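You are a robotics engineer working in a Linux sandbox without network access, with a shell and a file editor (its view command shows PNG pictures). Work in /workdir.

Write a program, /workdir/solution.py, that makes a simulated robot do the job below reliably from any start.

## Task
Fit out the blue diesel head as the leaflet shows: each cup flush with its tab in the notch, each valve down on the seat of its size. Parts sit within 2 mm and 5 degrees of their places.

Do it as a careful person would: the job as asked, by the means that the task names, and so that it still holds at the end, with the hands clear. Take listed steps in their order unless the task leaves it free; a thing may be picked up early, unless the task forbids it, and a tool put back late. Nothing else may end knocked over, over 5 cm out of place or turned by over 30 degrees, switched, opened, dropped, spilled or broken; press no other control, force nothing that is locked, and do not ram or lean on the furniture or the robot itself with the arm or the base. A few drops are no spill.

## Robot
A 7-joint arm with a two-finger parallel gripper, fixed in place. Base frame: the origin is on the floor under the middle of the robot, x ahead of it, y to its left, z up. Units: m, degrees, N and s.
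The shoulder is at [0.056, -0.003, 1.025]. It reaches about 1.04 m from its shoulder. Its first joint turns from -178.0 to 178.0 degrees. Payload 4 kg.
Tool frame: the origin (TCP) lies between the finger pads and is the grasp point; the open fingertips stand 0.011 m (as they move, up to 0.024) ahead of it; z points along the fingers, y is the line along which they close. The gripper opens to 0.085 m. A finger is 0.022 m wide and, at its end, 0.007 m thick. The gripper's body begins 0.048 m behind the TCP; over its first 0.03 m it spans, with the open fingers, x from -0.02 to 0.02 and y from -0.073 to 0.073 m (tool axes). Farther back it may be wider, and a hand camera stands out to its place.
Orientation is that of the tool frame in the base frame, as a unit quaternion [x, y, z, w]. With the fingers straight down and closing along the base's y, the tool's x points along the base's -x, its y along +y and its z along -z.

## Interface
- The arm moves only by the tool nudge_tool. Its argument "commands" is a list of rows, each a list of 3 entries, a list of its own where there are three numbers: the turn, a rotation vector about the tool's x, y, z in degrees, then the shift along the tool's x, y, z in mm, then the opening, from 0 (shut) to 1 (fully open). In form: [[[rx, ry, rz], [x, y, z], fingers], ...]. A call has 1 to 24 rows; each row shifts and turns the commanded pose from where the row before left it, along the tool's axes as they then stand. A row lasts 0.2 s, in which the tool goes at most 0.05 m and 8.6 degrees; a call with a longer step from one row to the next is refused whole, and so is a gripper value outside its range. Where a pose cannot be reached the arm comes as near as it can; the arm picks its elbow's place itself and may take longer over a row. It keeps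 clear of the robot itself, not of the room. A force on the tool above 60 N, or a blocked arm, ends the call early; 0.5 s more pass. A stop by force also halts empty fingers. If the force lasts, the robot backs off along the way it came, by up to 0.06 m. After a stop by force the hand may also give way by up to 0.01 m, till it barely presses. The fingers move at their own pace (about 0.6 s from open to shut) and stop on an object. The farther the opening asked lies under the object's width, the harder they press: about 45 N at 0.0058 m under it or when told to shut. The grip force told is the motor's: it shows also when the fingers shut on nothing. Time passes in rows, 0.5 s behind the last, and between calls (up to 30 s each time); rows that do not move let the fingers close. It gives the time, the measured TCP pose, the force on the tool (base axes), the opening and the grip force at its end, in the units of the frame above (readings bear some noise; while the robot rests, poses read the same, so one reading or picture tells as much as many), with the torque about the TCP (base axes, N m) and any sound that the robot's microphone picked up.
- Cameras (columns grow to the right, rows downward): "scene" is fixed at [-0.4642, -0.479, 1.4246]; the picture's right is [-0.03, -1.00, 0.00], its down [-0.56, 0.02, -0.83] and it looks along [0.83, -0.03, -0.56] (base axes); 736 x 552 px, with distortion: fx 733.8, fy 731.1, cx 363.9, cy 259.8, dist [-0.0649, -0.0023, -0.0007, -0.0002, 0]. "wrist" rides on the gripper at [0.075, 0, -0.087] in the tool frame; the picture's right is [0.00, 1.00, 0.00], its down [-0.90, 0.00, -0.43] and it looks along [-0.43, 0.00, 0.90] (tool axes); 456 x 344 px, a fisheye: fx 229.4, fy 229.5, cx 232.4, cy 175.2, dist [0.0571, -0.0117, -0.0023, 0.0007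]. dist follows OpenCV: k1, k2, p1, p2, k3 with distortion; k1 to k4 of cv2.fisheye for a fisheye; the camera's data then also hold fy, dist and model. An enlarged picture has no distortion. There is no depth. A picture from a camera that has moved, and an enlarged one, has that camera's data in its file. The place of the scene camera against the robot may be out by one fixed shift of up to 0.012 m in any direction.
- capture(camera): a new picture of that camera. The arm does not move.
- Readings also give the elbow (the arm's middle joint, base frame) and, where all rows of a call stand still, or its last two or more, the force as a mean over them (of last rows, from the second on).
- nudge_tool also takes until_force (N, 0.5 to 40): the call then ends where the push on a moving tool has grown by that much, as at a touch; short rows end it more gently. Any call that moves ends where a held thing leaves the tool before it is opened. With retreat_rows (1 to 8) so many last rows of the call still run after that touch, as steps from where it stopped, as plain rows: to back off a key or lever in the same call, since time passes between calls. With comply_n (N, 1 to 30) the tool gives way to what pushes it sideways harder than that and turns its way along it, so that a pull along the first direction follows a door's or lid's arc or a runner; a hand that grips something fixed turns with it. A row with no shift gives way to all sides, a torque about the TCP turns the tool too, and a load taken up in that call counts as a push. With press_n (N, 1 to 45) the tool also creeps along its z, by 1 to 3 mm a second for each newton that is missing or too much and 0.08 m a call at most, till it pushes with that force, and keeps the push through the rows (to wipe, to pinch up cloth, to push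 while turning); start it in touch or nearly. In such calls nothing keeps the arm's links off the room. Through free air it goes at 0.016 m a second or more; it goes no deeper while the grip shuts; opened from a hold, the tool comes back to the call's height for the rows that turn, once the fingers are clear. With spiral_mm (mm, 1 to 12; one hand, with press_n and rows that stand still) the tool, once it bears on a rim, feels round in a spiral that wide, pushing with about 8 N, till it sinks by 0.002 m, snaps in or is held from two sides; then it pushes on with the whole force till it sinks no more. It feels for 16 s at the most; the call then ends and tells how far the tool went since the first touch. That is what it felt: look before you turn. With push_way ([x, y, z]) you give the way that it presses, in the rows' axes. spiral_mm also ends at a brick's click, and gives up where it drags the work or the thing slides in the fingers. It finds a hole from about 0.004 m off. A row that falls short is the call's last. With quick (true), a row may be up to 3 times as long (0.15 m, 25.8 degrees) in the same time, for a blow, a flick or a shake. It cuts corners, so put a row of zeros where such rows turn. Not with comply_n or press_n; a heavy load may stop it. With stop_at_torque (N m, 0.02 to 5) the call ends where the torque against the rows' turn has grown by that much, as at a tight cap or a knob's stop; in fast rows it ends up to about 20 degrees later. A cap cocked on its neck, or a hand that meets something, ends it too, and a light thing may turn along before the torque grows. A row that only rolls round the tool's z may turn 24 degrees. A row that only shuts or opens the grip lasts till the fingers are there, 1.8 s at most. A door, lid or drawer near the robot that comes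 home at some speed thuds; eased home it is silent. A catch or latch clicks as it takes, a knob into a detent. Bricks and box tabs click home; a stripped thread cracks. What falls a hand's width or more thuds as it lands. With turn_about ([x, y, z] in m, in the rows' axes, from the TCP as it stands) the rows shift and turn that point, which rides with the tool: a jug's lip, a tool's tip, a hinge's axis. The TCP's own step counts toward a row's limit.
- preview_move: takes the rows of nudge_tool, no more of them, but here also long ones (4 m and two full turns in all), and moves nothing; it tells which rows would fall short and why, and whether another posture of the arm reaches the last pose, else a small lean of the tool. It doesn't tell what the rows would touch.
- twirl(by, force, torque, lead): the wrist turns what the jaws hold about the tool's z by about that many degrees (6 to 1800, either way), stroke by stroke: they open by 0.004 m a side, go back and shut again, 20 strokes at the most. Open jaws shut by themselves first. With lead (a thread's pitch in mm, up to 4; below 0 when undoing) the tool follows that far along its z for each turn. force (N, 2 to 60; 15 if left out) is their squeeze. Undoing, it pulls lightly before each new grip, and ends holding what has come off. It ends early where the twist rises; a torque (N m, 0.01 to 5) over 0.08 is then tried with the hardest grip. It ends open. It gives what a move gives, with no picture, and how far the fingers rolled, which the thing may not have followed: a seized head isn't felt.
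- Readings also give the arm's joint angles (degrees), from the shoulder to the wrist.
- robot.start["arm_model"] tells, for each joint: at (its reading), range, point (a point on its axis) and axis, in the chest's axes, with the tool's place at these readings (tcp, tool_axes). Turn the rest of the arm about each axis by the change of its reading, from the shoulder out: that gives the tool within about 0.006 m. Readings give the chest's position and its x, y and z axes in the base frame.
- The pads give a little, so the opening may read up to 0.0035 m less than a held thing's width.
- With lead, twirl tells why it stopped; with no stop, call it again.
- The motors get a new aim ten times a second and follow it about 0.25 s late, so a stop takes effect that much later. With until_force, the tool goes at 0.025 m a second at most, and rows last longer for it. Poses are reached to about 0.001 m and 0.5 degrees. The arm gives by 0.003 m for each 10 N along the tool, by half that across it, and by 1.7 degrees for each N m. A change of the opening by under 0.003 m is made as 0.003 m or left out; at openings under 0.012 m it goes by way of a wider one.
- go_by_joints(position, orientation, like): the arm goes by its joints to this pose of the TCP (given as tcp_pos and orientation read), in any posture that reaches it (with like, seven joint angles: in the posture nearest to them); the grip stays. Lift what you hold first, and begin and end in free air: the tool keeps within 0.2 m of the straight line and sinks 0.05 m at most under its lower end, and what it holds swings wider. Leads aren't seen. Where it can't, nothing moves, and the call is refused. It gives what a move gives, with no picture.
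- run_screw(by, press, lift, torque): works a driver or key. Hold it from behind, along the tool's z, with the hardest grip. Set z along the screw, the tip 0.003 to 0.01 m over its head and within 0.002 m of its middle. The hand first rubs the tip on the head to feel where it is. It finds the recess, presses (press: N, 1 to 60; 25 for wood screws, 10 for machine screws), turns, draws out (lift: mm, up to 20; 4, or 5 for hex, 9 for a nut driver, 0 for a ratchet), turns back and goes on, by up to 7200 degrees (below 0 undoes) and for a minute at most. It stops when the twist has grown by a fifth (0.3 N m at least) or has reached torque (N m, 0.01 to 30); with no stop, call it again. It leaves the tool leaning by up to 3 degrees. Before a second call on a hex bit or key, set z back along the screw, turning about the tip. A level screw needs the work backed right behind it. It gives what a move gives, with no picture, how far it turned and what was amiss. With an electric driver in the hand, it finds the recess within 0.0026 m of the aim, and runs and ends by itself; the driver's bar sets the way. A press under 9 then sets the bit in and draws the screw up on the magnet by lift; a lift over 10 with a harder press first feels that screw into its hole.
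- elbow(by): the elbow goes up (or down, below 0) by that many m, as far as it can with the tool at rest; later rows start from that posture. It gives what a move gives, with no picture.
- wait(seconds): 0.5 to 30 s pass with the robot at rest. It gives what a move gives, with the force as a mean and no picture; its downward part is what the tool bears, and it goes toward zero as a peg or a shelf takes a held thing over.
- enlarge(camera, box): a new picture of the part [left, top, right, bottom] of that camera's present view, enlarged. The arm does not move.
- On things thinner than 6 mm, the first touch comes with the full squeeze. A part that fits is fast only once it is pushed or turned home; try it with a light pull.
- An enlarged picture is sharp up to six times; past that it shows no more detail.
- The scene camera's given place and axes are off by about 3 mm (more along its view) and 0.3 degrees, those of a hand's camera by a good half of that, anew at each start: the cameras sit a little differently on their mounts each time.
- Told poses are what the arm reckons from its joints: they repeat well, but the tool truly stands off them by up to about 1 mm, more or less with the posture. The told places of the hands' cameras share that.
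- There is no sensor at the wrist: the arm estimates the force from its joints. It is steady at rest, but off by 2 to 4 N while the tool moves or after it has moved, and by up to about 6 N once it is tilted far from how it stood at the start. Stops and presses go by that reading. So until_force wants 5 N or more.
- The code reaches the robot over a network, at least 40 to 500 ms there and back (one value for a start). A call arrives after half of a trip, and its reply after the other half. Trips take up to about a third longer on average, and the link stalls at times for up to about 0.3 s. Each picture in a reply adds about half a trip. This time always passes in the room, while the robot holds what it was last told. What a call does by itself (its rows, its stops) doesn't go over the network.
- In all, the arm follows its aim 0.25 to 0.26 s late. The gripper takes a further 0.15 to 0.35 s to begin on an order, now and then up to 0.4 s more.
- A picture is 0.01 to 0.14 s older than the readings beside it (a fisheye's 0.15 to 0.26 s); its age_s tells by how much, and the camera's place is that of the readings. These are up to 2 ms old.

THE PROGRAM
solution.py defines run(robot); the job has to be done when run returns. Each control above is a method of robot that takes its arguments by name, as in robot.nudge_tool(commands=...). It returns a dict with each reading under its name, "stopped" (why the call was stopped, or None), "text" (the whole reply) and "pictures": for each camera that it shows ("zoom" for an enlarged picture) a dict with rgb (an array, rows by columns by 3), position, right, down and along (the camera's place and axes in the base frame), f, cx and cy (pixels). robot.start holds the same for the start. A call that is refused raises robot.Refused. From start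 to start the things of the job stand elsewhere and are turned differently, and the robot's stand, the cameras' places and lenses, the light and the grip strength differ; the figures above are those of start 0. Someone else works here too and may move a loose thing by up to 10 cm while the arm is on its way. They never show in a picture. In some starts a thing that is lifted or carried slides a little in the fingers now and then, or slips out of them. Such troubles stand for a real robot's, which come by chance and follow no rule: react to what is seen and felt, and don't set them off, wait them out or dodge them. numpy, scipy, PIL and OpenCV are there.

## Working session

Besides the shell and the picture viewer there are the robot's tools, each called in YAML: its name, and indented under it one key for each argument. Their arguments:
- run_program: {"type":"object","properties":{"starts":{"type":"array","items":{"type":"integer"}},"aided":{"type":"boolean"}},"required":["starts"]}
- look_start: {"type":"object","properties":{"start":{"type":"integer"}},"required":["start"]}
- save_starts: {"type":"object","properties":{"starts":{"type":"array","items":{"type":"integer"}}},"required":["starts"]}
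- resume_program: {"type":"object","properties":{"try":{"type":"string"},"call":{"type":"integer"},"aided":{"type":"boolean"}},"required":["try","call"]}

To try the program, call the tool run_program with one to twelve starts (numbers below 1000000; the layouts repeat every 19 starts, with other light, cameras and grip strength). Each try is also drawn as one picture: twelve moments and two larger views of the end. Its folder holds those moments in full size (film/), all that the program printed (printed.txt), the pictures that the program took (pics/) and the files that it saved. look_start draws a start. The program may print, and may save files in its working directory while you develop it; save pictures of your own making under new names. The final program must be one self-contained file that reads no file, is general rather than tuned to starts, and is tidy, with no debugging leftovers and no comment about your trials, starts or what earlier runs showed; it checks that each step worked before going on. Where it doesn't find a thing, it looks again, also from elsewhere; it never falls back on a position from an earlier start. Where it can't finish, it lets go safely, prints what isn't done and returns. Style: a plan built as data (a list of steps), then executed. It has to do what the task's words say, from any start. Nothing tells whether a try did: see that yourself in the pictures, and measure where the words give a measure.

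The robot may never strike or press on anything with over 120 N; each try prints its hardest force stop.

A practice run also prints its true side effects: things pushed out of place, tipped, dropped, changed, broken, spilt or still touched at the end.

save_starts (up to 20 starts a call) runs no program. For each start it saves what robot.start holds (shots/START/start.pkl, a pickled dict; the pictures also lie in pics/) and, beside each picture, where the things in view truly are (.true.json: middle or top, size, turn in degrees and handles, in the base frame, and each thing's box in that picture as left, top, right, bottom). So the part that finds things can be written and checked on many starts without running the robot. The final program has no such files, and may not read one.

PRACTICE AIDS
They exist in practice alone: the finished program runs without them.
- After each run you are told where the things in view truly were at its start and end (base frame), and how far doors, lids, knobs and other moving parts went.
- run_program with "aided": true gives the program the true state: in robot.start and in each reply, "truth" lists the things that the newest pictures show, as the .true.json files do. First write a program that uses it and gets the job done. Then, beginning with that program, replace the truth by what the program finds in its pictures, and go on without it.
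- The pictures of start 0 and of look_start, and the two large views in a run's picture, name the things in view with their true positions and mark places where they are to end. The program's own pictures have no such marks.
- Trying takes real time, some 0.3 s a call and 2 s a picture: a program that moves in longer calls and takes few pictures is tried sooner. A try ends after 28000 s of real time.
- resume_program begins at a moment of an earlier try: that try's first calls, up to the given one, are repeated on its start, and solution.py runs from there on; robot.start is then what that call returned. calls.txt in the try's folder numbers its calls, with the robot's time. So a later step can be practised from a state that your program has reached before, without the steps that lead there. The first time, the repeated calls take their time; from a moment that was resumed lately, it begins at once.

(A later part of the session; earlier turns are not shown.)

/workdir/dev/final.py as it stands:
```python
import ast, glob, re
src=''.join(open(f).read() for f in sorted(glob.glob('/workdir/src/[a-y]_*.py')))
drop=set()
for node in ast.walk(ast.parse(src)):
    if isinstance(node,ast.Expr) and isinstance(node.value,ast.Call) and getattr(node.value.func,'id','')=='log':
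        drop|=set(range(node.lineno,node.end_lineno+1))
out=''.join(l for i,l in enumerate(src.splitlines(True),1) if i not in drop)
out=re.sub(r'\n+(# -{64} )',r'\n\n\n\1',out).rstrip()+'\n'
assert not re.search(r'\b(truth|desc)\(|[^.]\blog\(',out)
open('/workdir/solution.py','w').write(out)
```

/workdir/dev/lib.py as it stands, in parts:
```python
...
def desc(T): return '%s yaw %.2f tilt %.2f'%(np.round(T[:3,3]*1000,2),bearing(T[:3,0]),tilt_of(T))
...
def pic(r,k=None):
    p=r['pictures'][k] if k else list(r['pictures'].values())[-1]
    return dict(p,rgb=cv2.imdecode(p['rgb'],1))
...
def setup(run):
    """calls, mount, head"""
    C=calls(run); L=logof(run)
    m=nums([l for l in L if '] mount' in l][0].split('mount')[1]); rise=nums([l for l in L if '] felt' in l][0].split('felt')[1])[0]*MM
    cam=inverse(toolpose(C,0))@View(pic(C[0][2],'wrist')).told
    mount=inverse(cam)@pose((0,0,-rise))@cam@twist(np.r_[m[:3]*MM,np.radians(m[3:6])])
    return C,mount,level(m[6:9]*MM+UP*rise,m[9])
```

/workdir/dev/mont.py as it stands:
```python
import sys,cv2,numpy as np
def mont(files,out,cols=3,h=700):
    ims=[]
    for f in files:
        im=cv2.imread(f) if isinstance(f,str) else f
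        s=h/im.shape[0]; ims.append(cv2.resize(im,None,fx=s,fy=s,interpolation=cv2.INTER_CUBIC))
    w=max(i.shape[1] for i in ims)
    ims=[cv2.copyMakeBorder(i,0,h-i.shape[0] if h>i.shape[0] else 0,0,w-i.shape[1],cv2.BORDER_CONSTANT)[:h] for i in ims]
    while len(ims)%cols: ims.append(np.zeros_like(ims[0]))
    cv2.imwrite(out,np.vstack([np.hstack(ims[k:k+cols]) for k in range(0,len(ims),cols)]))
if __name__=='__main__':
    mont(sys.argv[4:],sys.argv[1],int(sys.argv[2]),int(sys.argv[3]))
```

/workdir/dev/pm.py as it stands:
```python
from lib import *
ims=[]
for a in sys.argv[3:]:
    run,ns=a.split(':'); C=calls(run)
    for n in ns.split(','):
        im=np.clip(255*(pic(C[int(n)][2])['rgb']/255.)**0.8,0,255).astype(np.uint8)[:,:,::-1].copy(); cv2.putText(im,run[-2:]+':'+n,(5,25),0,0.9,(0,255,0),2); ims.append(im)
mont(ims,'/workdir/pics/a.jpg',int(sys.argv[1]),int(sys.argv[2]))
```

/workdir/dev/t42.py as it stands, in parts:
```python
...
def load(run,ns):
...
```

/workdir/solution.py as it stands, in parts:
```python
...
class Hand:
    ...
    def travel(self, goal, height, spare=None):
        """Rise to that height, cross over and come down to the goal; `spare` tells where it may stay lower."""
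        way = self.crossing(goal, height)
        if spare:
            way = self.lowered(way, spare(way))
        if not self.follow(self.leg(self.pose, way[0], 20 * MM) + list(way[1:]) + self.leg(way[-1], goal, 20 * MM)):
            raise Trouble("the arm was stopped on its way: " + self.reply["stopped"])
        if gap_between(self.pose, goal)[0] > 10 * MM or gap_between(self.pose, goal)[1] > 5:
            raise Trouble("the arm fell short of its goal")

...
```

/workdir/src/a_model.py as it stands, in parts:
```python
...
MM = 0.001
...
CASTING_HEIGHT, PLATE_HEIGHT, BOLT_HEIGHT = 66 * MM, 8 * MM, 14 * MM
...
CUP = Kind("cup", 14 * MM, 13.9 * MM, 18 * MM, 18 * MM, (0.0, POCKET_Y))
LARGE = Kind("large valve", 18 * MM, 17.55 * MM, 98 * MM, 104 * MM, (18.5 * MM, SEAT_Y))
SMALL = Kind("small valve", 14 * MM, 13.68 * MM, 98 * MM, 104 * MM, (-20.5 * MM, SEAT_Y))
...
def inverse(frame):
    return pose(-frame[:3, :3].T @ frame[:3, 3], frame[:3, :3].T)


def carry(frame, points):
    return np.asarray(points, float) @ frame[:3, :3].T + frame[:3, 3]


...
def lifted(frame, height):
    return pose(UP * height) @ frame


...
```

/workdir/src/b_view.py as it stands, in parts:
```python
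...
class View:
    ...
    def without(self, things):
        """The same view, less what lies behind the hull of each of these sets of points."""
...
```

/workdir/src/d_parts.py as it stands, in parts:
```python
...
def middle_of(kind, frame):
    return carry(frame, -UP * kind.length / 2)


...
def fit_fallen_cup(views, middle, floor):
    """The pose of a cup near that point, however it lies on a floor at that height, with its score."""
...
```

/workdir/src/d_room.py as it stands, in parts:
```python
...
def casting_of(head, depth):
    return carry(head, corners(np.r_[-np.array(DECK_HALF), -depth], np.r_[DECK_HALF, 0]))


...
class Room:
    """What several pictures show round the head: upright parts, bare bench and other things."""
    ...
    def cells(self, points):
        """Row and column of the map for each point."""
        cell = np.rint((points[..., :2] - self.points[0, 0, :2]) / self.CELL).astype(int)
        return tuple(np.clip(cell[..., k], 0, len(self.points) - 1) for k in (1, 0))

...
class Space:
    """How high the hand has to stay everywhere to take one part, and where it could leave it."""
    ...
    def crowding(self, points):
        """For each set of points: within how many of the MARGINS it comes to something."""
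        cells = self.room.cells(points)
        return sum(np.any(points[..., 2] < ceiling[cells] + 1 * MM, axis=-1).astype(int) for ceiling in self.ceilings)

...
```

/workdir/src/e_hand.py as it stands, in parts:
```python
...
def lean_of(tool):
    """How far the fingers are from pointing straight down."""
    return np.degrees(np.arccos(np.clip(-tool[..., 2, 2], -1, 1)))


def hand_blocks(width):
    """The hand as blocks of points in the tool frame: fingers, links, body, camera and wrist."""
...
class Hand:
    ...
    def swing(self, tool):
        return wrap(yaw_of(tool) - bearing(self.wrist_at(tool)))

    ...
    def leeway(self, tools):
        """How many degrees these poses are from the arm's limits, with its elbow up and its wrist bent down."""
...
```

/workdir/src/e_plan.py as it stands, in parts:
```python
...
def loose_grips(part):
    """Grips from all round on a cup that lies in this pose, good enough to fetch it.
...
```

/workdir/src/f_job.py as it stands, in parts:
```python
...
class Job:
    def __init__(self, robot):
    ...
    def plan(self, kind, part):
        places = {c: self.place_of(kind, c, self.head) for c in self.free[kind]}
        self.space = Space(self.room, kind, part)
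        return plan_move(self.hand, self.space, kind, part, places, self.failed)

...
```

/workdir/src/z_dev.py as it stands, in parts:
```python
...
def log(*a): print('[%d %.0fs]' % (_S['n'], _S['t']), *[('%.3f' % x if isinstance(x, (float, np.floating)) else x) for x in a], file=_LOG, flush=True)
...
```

```bash
cd /workdir && cp bak/final_v3.py solution.py; grep -E "TROUB|plan|gripped|NOTE|examined|set down|! |check" runs/040_start0/log.txt | sed -E 's/ +/ /g; s/(\.[0-9])[0-9]+/\1/g; s/ [0-9]+s\]/]/; s/the arm was stopped on its way: //; s/; the commanded.*//' | cut -c1-200 | head -70
```

```text
[24] plan [ 158.0 -617.9 757.6] yaw 120.0 tilt 0.0 cost 2.3 1.4 grip 104 0.6 0.0 lean 8.0 swing -125.6 0
[24] plan [ 208.5 -568.7 757.6] yaw -170.0 tilt 0.0 cost 13.9 9.9 grip 53 0.4 0.0 lean 32.0 swing -83.6 0
[24] plan [ 138.4 -787.6 757.6] yaw -160.0 tilt 0.0 cost 89.4 5.1 grip 100 0.6 0.0 lean 24.0 swing -53.4 420
[31] gripped 0.0 [0.2, 0.8, 1.8] [ 1.0 -0.1 14.8] [ 158.3 -617.5 757.8] TRUE [0.1, -0.6, 0.7] yaw -154.0 tilt 0 top 0.7
[48] check cup 1 [0.3 0.0 0.0] -0.9 0.9 1.0 TRUE [0.3, -0.6, 0.8] yaw -136.0 tilt 0 top 0.8
[56] plan [ 209.3 -569.1 757.6] yaw 180.0 tilt 0.0 cost 8.6 4.6 grip 53 0.4 0.0 lean 32.0 swing -93.6 0
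[56] plan [ 138.0 -785.6 757.6] yaw -160.0 tilt 0.0 cost 89.9 5.1 grip 100 0.6 0.0 lean 24.0 swing -53.4 420
[67] examined cup [ 200.1 -565.8 738.7] yaw -120.0 tilt 177.3 middle [ 199.7 -565.5 747.7] x [-0.5 -0.8 0.0] 0.0 TRUE [0.1, -0.6, 0.7] yaw -87.0 tilt 0 top 0.7
[67] TROUBLE it is not where it was seen
[77] plan [ 159.9 -603.5 757.6] yaw 180.0 tilt 0.0 cost 5.2 2.9 grip 60 0.3 0.0 lean 16.0 swing -90.9 0
[77] plan [ 138.5 -785.6 757.6] yaw -160.0 tilt 0.0 cost 90.0 5.1 grip 100 0.6 0.0 lean 24.0 swing -53.4 420
[83] gripped 0.0 [-2.4, -1.5, 1.1] [ 1.1 -0.0 16.2 ] [ 159.8 -603.3 757.6] TRUE [0.1, -0.6, 0.7] yaw -87.0 tilt 0 top 0.7
[85] NOTE nudge_tool ['stopped in row 6: the held thing left the tool
[85] TROUBLE stopped in row 6: the held thing left the tool
[90] check cup 0 [-0.0 -0.0 0.5] 3.1 0.5 0.0 TRUE [0.3, -0.6, 0.8] yaw -136.0 tilt 0 top 0.8
[98] plan [ 138.3 -786.9 757.6] yaw -160.0 tilt 0.0 cost 89.8 5.1 grip 100 0.6 0.0 lean 24.0 swing -53.4 420
[104] gripped 0.0 [-0.2, 0.7, 0.1] [-0.4 -0.0 16.2] [ 137.7 -786.3 757.6] TRUE [0.1, -0.7, 0.7] yaw -68.0 tilt 0 top 0.7
[107] set down [ 67.8 -667.0 757.9] yaw 149.9 tilt 0.2 for [ 67.4 -666.6 757.6] yaw 150.0 tilt 0.0 [-1.9, -0.2, -0.6] 0.0 TRUE [0.0, -0.6, 0.7] yaw -119.0 tilt 0 top 0.7
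[118] plan [ 69.0 -666.6 757.6] yaw 150.0 tilt 0.0 cost 1.6 0.9 grip 85 0.2 0.0 lean 0.0 swing -102.7 0
[126] gripped 0.0 [-1.4, 0.6, -0.3] [ 0.4 -0.0 14.9] [ 68.8 -666.7 757.7] TRUE [0.0, -0.6, 0.7] yaw -119.0 tilt 0 top 0.7
[128] NOTE nudge_tool ['stopped in row 4: the held thing left the tool
[128] TROUBLE stopped in row 4: the held thing left the tool
[133] check cup 2 [-0.0 -0.1 0.5] 2.5 0.5 0.0 TRUE [0.3, -0.6, 0.8] yaw -136.0 tilt 0 top 0.8
[141] plan [ 70.7 -661.2 757.6] yaw 150.0 tilt 0.0 cost 1.6 0.9 grip 85 0.2 0.0 lean 0.0 swing -102.9 0
[148] gripped 0.0 [-1.0, -2.1, -0.6] [ 1.7 -0.0 14.4] [ 69.4 -661.1 757.7] TRUE [0.0, -0.6, 0.7] yaw -120.0 tilt 0 top 0.7
[150] NOTE nudge_tool ['heard: thud', 'stopped in row 11: the held thing left the tool
[150] TROUBLE stopped in row 11: the held thing left the tool
[155] check cup 2 [-0.0 -0.1 0.4] 2.1 0.5 0.0 TRUE [0.3, -0.6, 0.8] yaw -136.0 tilt 0 top 0.8
[172] examined cup [ 70.8 -680.4 760.8] yaw 55.3 tilt 120.7 middle [ 75.0 -674.0 765.4] x [ 0.2 0.4 -0.8] 0.0 TRUE [0.1, -0.5, 0.7] yaw 100.0 tilt 180 top 0.7
[181] examined cup [ 146.3 -505.6 738.7] yaw -168.0 tilt 179.3 middle [ 146.4 -505.6 747.7] x [-0.9 -0.2 0.0] 0.8 TRUE [0.1, -0.5, 0.7] yaw 100.0 tilt 180 top 0.7
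[181] plan [ 146.3 -505.6 738.7] yaw -168.0 tilt 179.3 cost 204.1 12.9 grip 401 0 0.0 lean 54.3 swing 119.2 420
[188] gripped 0.0 [-1.5, -1.0, 1.0] [-12.8 0. 26.7] [ 147.5 -505.9 738.7] TRUE [0.1, -0.5, 0.7] yaw 100.0 tilt 180 top 0.7
[193] set down [ 125.0 -623.6 751.5] yaw 138.5 tilt 89.6 for [ 125.2 -623.6 753.6] yaw 150.0 tilt 90.0 [-1.6, 2.9, 4.8] 0.0 TRUE [0.1, -0.6, 0.7] yaw -120.0 tilt 90 top 0.7
[205] plan [ 260.5 -585.2 757.6] yaw 130.0 tilt 0.0 cost inf inf grip 0 1.3 0.0 lean 32.0 swing 168.3 420
[214] examined cup [ 125.2 -624.0 754.4] yaw -119.5 tilt 89.9 middle [ 117.4 -619.6 754.4] x [-0.0 -0.0 0.9] 0.8 TRUE [0.1, -0.6, 0.7] yaw -120.0 tilt 90 top 0.7
[214] plan [ 125.2 -624.0 754.4] yaw -119.5 tilt 89.9 cost 108.9 8.7 grip 456 0 0.0 lean 6.0 swing 147.0 420
[221] gripped 0.0 [0.3, -1.0, 1.4] [-0.0 9. 21.0] [ 124.2 -623.5 754.4] TRUE [0.1, -0.6, 0.7] yaw -120.0 tilt 90 top 0.7
[225] set down [ 183.8 -531.1 754.5 ] yaw -101.4 tilt 90.0 for [ 183.4 -531.6 753.6] yaw 0.0 tilt 90.0 [-0.4, 0.5, -1.2] 0.0 TRUE [0.1, -0.5, 0.7] yaw 90.0 tilt 90 top 0.7
[236] plan [ 259.9 -585.2 757.6] yaw 130.0 tilt 0.0 cost inf inf grip 0 1.3 0.0 lean 32.0 swing 168.3 420
[245] examined cup [ 185.6 -524.2 754.6] yaw 91.5 tilt 90.4 middle [ 194.6 -524.1 754.6] x [-0.0 0.4 0.8] 0.8 TRUE [0.1, -0.5, 0.7] yaw 90.0 tilt 90 top 0.7
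[245] plan [ 185.6 -524.2 754.6] yaw 91.5 tilt 90.4 cost 100.8 14.5 grip 240 0 0.0 lean 55.4 swing 105.3 420
[251] gripped 0.0 [-0.1, -0.9, 0.5] [-3.5 0.0 16.0] [ 185.8 -525.5 754.6 ] TRUE [0.1, -0.5, 0.7] yaw 91.0 tilt 90 top 0.7
[256] set down [ 134.4 -602.0 756.5] yaw 179.9 tilt 0.2 for [ 134.9 -601.6 757.6] yaw 180.0 tilt 0.0 [-1.7, -0.2, 3.5] 0.0 TRUE [0.1, -0.6, 0.7] yaw -89.0 tilt 0 top 0.7
[268] plan [ 136.3 -602.6 757.6] yaw 180.0 tilt 0.0 cost 3.4 2.1 grip 77 0.0 0.0 lean 8.0 swing -81.0 0
[274] gripped 0.0 [-2.0, 0.2, 2.0] [ 0.5 -0.0 14.9] [ 136.5 -602.5 757.3] TRUE [0.1, -0.6, 0.7] yaw -89.0 tilt 0 top 0.7
[276] NOTE nudge_tool ['stopped in row 3: the held thing left the tool
[276] TROUBLE stopped in row 3: the held thing left the tool
[281] check cup 0 [ 0.0 -0.2 0.7 ] 2.3 0.6 0.0 TRUE [0.3, -0.6, 0.8] yaw -136.0 tilt 0 top 0.8
[289] plan [ 141.8 -611.1 757.6] yaw 180.0 tilt 0.0 cost 3.3 2.1 grip 77 0.0 0.0 lean 8.0 swing -81.4 0
[289] plan [ 260.3 -584.8 757.6] yaw 130.0 tilt 0.0 cost inf inf grip 0 1.3 0.0 lean 32.0 swing 168.3 420
[296] gripped 0.0 [-2.0, -1.0, 0.6] [ 0.3 -0.0 15.1] [ 142.6 -611.5 757.6] TRUE [0.1, -0.6, 0.7] yaw -85.0 tilt 0 top 0.7
[298] NOTE nudge_tool ['heard: thud', 'stopped in row 9: the held thing left the tool
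[298] TROUBLE stopped in row 9: the held thing left the tool
[303] check cup 0 [-0.0 -0.2 0.4] 2.4 0.5 0.0 TRUE [0.3, -0.6, 0.8] yaw -136.0 tilt 0 top 0.8
[311] plan [ 184.9 -613.9 757.6] yaw 140.0 tilt 0.0 cost 2.1 0.8 grip 77 0.0 0.0 lean 8.0 swing -126.1 0
[311] plan [ 260.7 -584.5 757.6] yaw 130.0 tilt 0.0 cost inf inf grip 0 1.3 0.0 lean 32.0 swing 168.2 420
[317] gripped 0.0 [-0.8, 0.1, 0.9] [ 0.6 -0.0 14.3] [ 185.7 -613.7 757.6] TRUE [0.1, -0.6, 0.7] yaw -130.0 tilt 0 top 0.7
[319] NOTE nudge_tool ['stopped in row 5: the held thing left the tool
[319] TROUBLE stopped in row 5: the held thing left the tool
[324] check cup 0 [-0.0 -0.1 -0.5] 4.7 0.5 0.0 TRUE [0.3, -0.6, 0.8] yaw -136.0 tilt 0 top 0.8
[332] plan [ 186.9 -613.8 757.6] yaw 140.0 tilt 0.0 cost 2.1 0.9 grip 77 0.0 0.0 lean 8.0 swing -126.3 0
[339] gripped 0.0 [-0.3, -1.7, -0.4] [ 0.6 -0.0 15. ] [ 187.3 -613.2 757.5] TRUE [0.1, -0.6, 0.7] yaw -127.0 tilt 0 top 0.7
[355] check cup 0 [-0.0 -0.2 0.3] 1.5 0.9 1.0 TRUE [0.2, -0.6, 0.8] yaw -134.0 tilt 0 top 0.8
[372] examined cup [ 260.6 -582.2 761.6] yaw 144.3 tilt 28.0 middle [ 263.8 -585.0 753.7] x [-0.7 0.5 -0.4] 0.7 TRUE [0.2, -0.5, 0.7] yaw -130.0 tilt 37 top 0.7
[372] plan [ 260.6 -582.2 761.6] yaw 144.3 tilt 28.0 cost inf inf grip 0 1.3 0.0 lean 15.7 swing -171.6 420
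[381] examined cup [ -56.9 -780.5 756.3] yaw -64.3 tilt 90.2 middle [ -48.8 -776.7 756.3] x [ 0.1 -0.3 -0.9] 0.4 TRUE [-0.0, -0.8, 0.7] yaw -127.0 tilt 0 top 0.7
[390] examined cup [ 288. -511.6 768.5] yaw -129.3 tilt 84.9 middle [ 282.1 -504.8 767.7] x [-0.2 -0.3 -0.8] 0.3 TRUE [0.2, -0.5, 0.7] yaw -130.0 tilt 37 top 0.7
[399] examined cup [ 224.9 -455.8 749.9] yaw -43.3 tilt 96.2 middle [ 231.7 -450.0 750.9] x [ 0.5 -0.4 -0.7] 0.3 TRUE [0.2, -0.4, 0.7] yaw -139.0 tilt 0 top 0.8
[411] plan [ 260.2 -582.9 757.6] yaw 150.0 tilt 0.0 cost 162.1 79.0 grip 474 17.0 0.0 lean 15.0 swing -143.9 420
[422] examined cup [ 260.4 -582.1 761.6] yaw 144.1 tilt 27.7 middle [ 263.5 -584.8 753.6] x [-0.7 0.5 -0.4] 0.7 TRUE [0.2, -0.5, 0.7] yaw -130.0 tilt 37 top 0.7
```

```bash
cd /workdir/dev && python3 - <<'E'
from lib import *
C,mount,head=setup('040_start0')
print([(n,C[n][0][:3]) for n in range(360,373)], carry(inverse(head),(0.261,-0.584,0.754))*1000+(0,0,115))
E
python3 pm.py 3 520 040_start0:366,369,372
```

```text
[(360, 'nud'), (361, 'cap'), (362, 'nud'), (363, 'cap'), (364, 'nud'), (365, 'cap'), (366, 'enl'), (367, 'nud'), (368, 'cap'), (369, 'enl'), (370, 'nud'), (371, 'cap'), (372, 'enl')] [-18.8303  70.7885  14.298 ]
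```

View /workdir/pics/a.jpg

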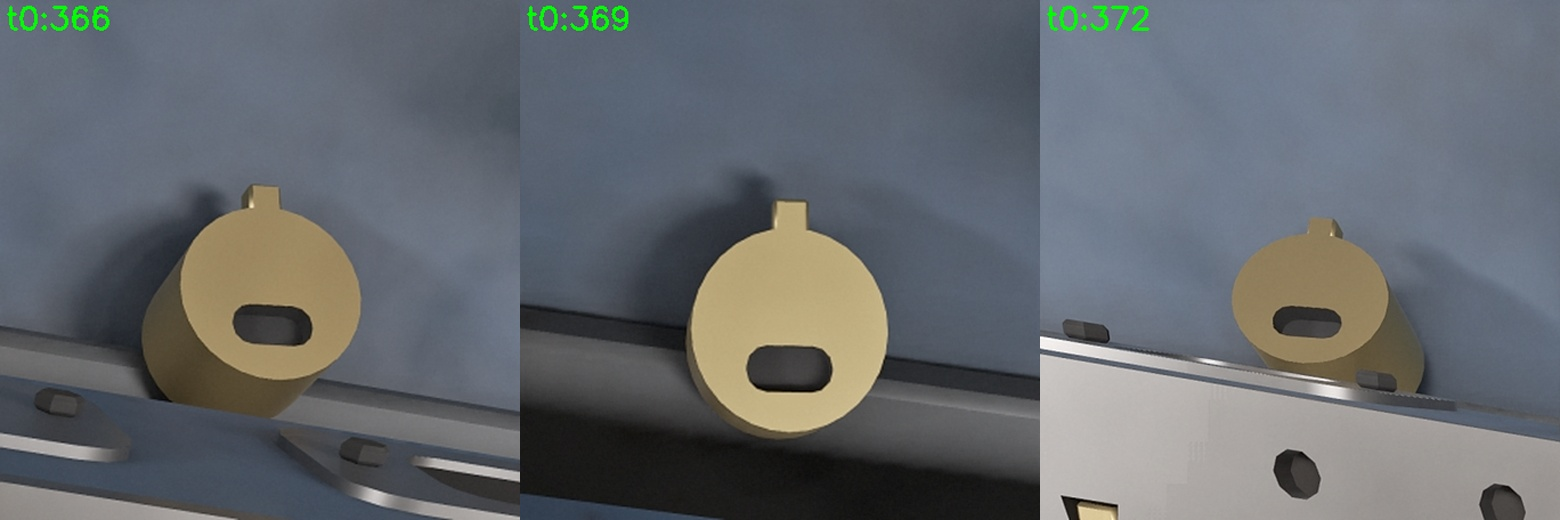

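```bash
cd /workdir/dev && cat > t96.py <<'E'
from t42 import *
g=Room.__init__.__globals__
C,hand,head,views=load('040_start0',[357,359,361,363,365,368,371])
zs=load('040_start0',[366,369,372])[3]
room=Room(head,views,[CUP,LARGE,SMALL])
part,sc=fit_fallen_cup([z.without([casting_of(head,CASTING_HEIGHT)]) for z in zs],np.array([0.263,-0.585,0.751]),room.bench)
print(desc(part),sc,carry(inverse(head),middle_of(CUP,part))*1000+(0,0,115))
sp=Space(room,CUP,part)
L=loose_grips(part); T=np.array([part@x.tool for x in L])
lee=np.minimum(hand.leeway(T),hand.leeway(lifted(T,45*MM)))
print(len(L),(lee>=0).sum())
rows=[]
for x,t,l in zip(L,T,lee):
    if l<0: continue
    B=hand_blocks(x.opening); hit=[int(sp.crowding(carry(t,b)[None])[0]) for b in B]
    P=carry(t,np.vstack(B)); bad=P[:,2]<sp.ceilings[0][room.cells(P)]+1*MM
    loc=carry(inverse(head),P[bad])*1000+(0,0,115)
    rows.append((bad.sum(),round(x.cost),round(hand.swing(t)),round(lean_of(t)),hit,loc.mean(0).round() if bad.any() else ''))
rows.sort(key=lambda r:r[0])
for r in rows[:12]: print(r)
print(C[0][2]['arm_model']['range'])
E
python3 t96.py | grep -v upright
```

```text
evidence [32, 13]
[ 260.48 -582.11  761.96] yaw 141.31 tilt 31.42 0.8073133028470553 [-17.7172  67.8     14.5781]
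3738 2833
(np.int64(1), 33, -148, 15, [4, 3, 2, 1, 2, 0, 0, 0, 0, 0], array([-46.,  63.,  17.]))
(np.int64(1), 33, 32, 15, [3, 4, 1, 2, 2, 0, 0, 0, 0, 0], array([-46.,  63.,  17.]))
(np.int64(4), 21, -143, 30, [4, 4, 1, 1, 2, 0, 0, 0, 0, 0], array([-17.,  60.,  23.]))
(np.int64(4), 57, -141, 30, [4, 4, 1, 1, 1, 0, 0, 0, 0, 0], array([-38.,  61.,  15.]))
(np.int64(4), 22, -130, 30, [4, 2, 3, 1, 4, 0, 0, 0, 0, 0], array([-22.,  76.,  24.]))
(np.int64(4), 21, 37, 30, [4, 4, 1, 1, 2, 0, 0, 0, 0, 0], array([-17.,  60.,  23.]))
(np.int64(4), 57, 39, 30, [4, 4, 1, 1, 1, 0, 0, 0, 0, 0], array([-38.,  61.,  15.]))
(np.int64(4), 22, 50, 30, [2, 4, 1, 3, 4, 0, 0, 0, 0, 0], array([-22.,  76.,  24.]))
(np.int64(5), 17, -148, 15, [4, 4, 2, 2, 4, 0, 0, 0, 0, 0], array([-28.,  62.,  19.]))
(np.int64(5), 17, 32, 15, [4, 4, 2, 2, 4, 0, 0, 0, 0, 0], array([-28.,  62.,  19.]))
(np.int64(7), 57, -150, 15, [4, 4, 2, 2, 4, 0, 0, 0, 0, 0], array([15., 86., 50.]))
(np.int64(7), 26, -131, 30, [4, 3, 4, 0, 4, 0, 0, 0, 0, 0], array([-53.,  60.,  36.]))
[[-175.0, 175.0], [-126.0, 126.0], [-175.0, 175.0], [2.0, 145.0], [-175.0, 175.0], [-117.0, 117.0], [-175.0, 175.0]]
```

```bash
cd /workdir && cat > dev/ev3.sh <<'E'
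#!/bin/bash
for d in /workdir/runs/$1*; do echo == $(basename $d); grep -E "TUMB|LIES|FITTED|LOST|TROUB|examined|plan.* (420|[0-9]+0)$|! |NOTE" $d/log.txt | python3 -c "
import sys,re
out=[];on=False;old=set()
for l in sys.stdin:
    n=l[1:].split()[0]; v=[float(x) for x in re.findall(r'-?\d+\.\d*|-?\d+|inf',l.split('] ',1)[1])]
    if 'TUMB' in l: on=True; out.append('\n%s %s:'%(n,l.split('TUMBLED')[1].split()[0][0]))
    elif not on: continue
    elif 'LIES' in l:
        k=tuple(round(x/6) for x in v[:3])
        if k not in old: out.append('<%d %d %d t%d>'%tuple(v[:4]))
        old.add(k)
    elif 'examined' in l: out.append('e%.2f'%v[11])
    elif '] plan' in l:
        if v[-1]>0: out.append('P(t%.0f c%.0f g%d)'%(v[4],v[5],v[7]))
    elif 'TROUB' in l: out.append('[%s %s]'%(n,l.split('TROUBLE')[1].strip()[:22]))
    elif 'NOTE' in l: out.append('N' )
    else: out.append(l.split('] ',1)[1].split()[0]+'@'+n)
print(' '.join(out))"; done
E
chmod +x dev/ev3.sh; dev/ev3.sh 040
```

```text
== 040_start0

== 040_start12

168 l: FITTED@213 N 
232 l: <41 87 11 t81> e0.59 P(t82 cinf g0) e0.52 P(t67 cinf g0) e0.24 e0.17 e0.61 P(t82 cinf g0) e0.61 P(t82 cinf g0) e0.64 P(t100 cinf g0) e0.59 P(t82 cinf g0) LOST@328 N 
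348 l: <25 92 18 t91> e0.54 P(t89 c93 g4) FITTED@399 N N 
418 s: <-378 1015 -733 t84> e0.56 P(t80 cinf g0) e0.29 e0.40 e0.58 P(t75 cinf g0) e0.59 P(t75 cinf g0) e0.51 P(t81 cinf g0) e0.61 P(t75 cinf g0) LOST@505 N 
524 s: <-130 203 3 t90> e0.56 P(t79 cinf g0) e0.57 P(t71 cinf g0) e0.48 P(t89 cinf g0) e0.25 e0.56 P(t76 cinf g0) e0.55 P(t76 cinf g0) e0.57 P(t83 cinf g0) e0.59 P(t73 cinf g0) LOST@620 N 
640 s: <42 88 11 t81> <53 90 33 t66> e0.53 P(t101 cinf g0) e0.47 P(t77 cinf g0) e0.52 P(t76 cinf g0) e0.27 e0.53 P(t73 cinf g0) e0.55 P(t74 cinf g0) e0.51 P(t75 cinf g0) e0.48 P(t74 cinf g0) LOST@736
== 040_start17

131 l: <-7 98 16 t87> e0.67 P(t86 c113 g9) e0.60 FITTED@209 N 
228 l: <421 255 -729 t81> e0.18 e0.14 e0.11 e0.47 [278 it is not where it was] e0.13 e0.12 e0.32 e0.34 e0.34 LOST@345 N N 
364 l: <77 76 11 t81> e0.68 P(t81 cinf g0) e0.41 P(t126 cinf g0) e0.47 P(t40 cinf g0) e0.67 P(t72 cinf g0) e0.32 e0.21 LOST@442 N 
461 s: <-295 26 8 t84> e0.60 P(t74 cinf g0) e0.41 P(t135 cinf g0) e0.57 P(t83 cinf g0) e0.61 P(t88 cinf g0) e0.81 P(t80 c172 g57) [536 it is not between the ] e0.62 P(t85 cinf g0) e0.41 P(t133 cinf g0) e0.27 e0.28 e0.62 P(t84 c194 g57) e0.60 P(t84 c174 g57) e0.82 P(t84 c125 g45) e0.81 FITTED@706 
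725 s: N e0.41 P(t58 cinf g0) e0.63 P(t63 cinf g0) e0.44 P(t130 cinf g0) e0.61 P(t88 cinf g0) e0.71 P(t84 c172 g56) e0.80 FITTED@853 
872 s: e0.42 P(t139 cinf g0) e0.53 P(t76 cinf g0) e0.47 P(t43 cinf g0) e0.27 e0.40 P(t90 cinf g0) e0.39 e0.24 LOST@959
== 040_start2

143 l: <40 364 -729 t81> e0.22 e0.16 e0.14 e0.23 e0.27 LOST@213 N 
233 l: e0.26 e0.26 e0.73 FITTED@301 N 
321 l: <90 116 89 t8> e0.73 FITTED@368 N 
387 s: <-87 3 124 t84> e0.70 P(t80 c176 g56) e0.68 P(t79 c139 g48) e0.83 P(t84 c125 g45) e0.84 FITTED@506 N 
525 s: <53 56 14 t90> e0.26 e0.27 e0.28 e0.30 e0.20 e0.40 P(t90 c135 g21) [611 it is not between the ] e0.15 e0.29 e0.29 e0.20 e0.41 P(t90 c130 g45) e0.31 [695 it is not where it was] e0.26 e0.35 e0.28 e0.32 e0.32 LOST@762 N 
781 s: <-70 280 -729 t81> <-115 420 -731 t84> e0.26 e0.39 e0.43 P(t90 c120 g7) e0.32 [847 it is not where it was] e0.28 e0.14 e0.36 e0.29 LOST@905
== 040_start5

132 l: <-37 73 11 t81> e0.32 e0.40 P(t49 cinf g0) e0.58 P(t84 cinf g0) e0.55 P(t82 cinf g0) e0.64 P(t82 cinf g0) e0.58 P(t82 cinf g0) LOST@210 N N 
230 l: <-11 -4 -729 t81> e0.46 P(t51 cinf g0) e0.44 P(t55 cinf g0) e0.69 P(t82 cinf g0) e0.52 P(t55 cinf g0) e0.57 P(t87 cinf g0) e0.59 P(t77 cinf g0) e0.63 P(t80 cinf g0) e0.62 P(t89 c220 g57) !@331 [331 the fingers met someth] e0.33 e0.48 P(t52 cinf g0) e0.53 P(t50 cinf g0) e0.59 P(t39 cinf g0) e0.44 P(t3 cinf g0) e0.51 P(t13 cinf g0) LOST@408 N 
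432 l: <53 96 47 t78> <-30 72 10 t82> e0.49 P(t37 cinf g0) e0.46 P(t39 cinf g0) e0.42 P(t37 cinf g0) e0.27 e0.58 P(t83 cinf g0) e0.62 P(t84 cinf g0) e0.55 P(t105 cinf g0) e0.62 P(t85 cinf g0) LOST@528 N 
549 s: <-280 527 -731 t84> e0.40 P(t14 cinf g0) e0.26 e0.54 P(t51 cinf g0) e0.61 P(t85 cinf g0) e0.58 P(t83 cinf g0) e0.63 P(t63 cinf g0) e0.61 P(t65 cinf g0) LOST@636 N 
656 s: <-30 98 15 t92> e0.23 e0.62 P(t94 cinf g0) e0.58 P(t90 cinf g0) e0.58 P(t85 cinf g0) e0.53 P(t94 cinf g0) e0.57 P(t89 cinf g0) LOST@734 
753 s: e0.21 e0.30 e0.49 P(t90 cinf g0) e0.52 P(t84 cinf g0) e0.48 P(t86 cinf g0) e0.52 P(t83 cinf g0) LOST@831
== 040_start9

144 l: <-19 52 16 t87> e0.23 e0.20 e0.17 e0.29 e0.29 LOST@213 N 
233 l: <8 161 29 t57> e0.63 P(t57 c165 g30) e0.63 FITTED@313 N N 
332 l: <64 370 -691 t180> e0.20 e0.46 P(t45 cinf g0) e0.14 e0.24 e0.34 e0.29 e0.34 LOST@419 N 
438 s: <-25 550 -731 t84> e0.41 P(t50 cinf g0) e0.48 P(t53 cinf g0) e0.21 e0.15 e0.25 e0.39 e0.29 e0.35 LOST@534 
553 s: e0.28 e0.29 e0.30 e0.32 e0.22 e0.31 LOST@631 N 
652 s: <-124 988 -731 t84> <-62 42 121 t81> e0.53 e0.61 P(t81 c174 g56) e0.68 FITTED@747
```

```bash
cd /workdir/dev && python3 - <<'E'
from lib import *
ims=[]
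a=cv2.imread('/workdir/runs/002_start0/pics/002_zoom.png'); ims.append(np.clip(255*(a/255.)**0.55,0,255).astype(np.uint8))
C,mount,head=setup('040_start9')
for n in (156,160):
    while C[n][0]!='capture': n+=1
    print(n); ims.append(np.clip(255*(pic(C[n][2])['rgb']/255.)**0.55,0,255).astype(np.uint8)[:,:,::-1].copy())
mont(ims,'/workdir/pics/a.jpg',3,480)
E
```

```text
156
161
```

View /workdir/pics/a.jpg

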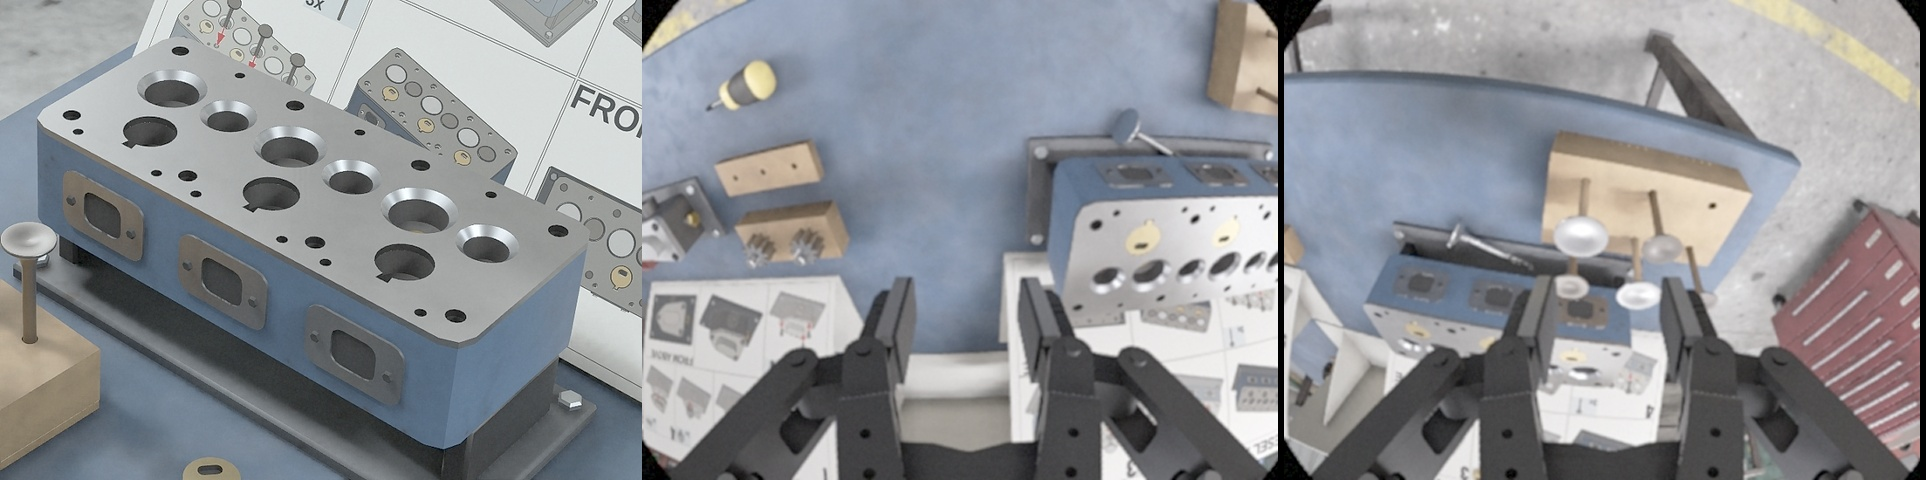

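```bash
cd /workdir && cmp solution.py bak/final_v3.py && echo same && wc -l solution.py src/*.py && diff -rq src bak/src_v3; ls; cat dev/build.sh
```

```text
same
  1682 solution.py
   138 src/a_model.py
   260 src/b_view.py
    29 src/c_head.py
   197 src/d_parts.py
   206 src/d_room.py
   234 src/e_hand.py
   167 src/e_plan.py
   531 src/f_job.py
    30 src/z_dev.py
  3474 total
Files src/a_model.py and bak/src_v3/a_model.py differ
Files src/d_parts.py and bak/src_v3/d_parts.py differ
Files src/d_room.py and bak/src_v3/d_room.py differ
Files src/e_plan.py and bak/src_v3/e_plan.py differ
Files src/f_job.py and bak/src_v3/f_job.py differ
__pycache__
bak
dev
pics
runs
shots
solution.py
src
start0
#!/bin/bash
cd /workdir
if [ "$1" = final ]; then python3 dev/final.py; else cat src/[a-z]_*.py > solution.py; fi
python3 -m py_compile solution.py && wc -l solution.py
```

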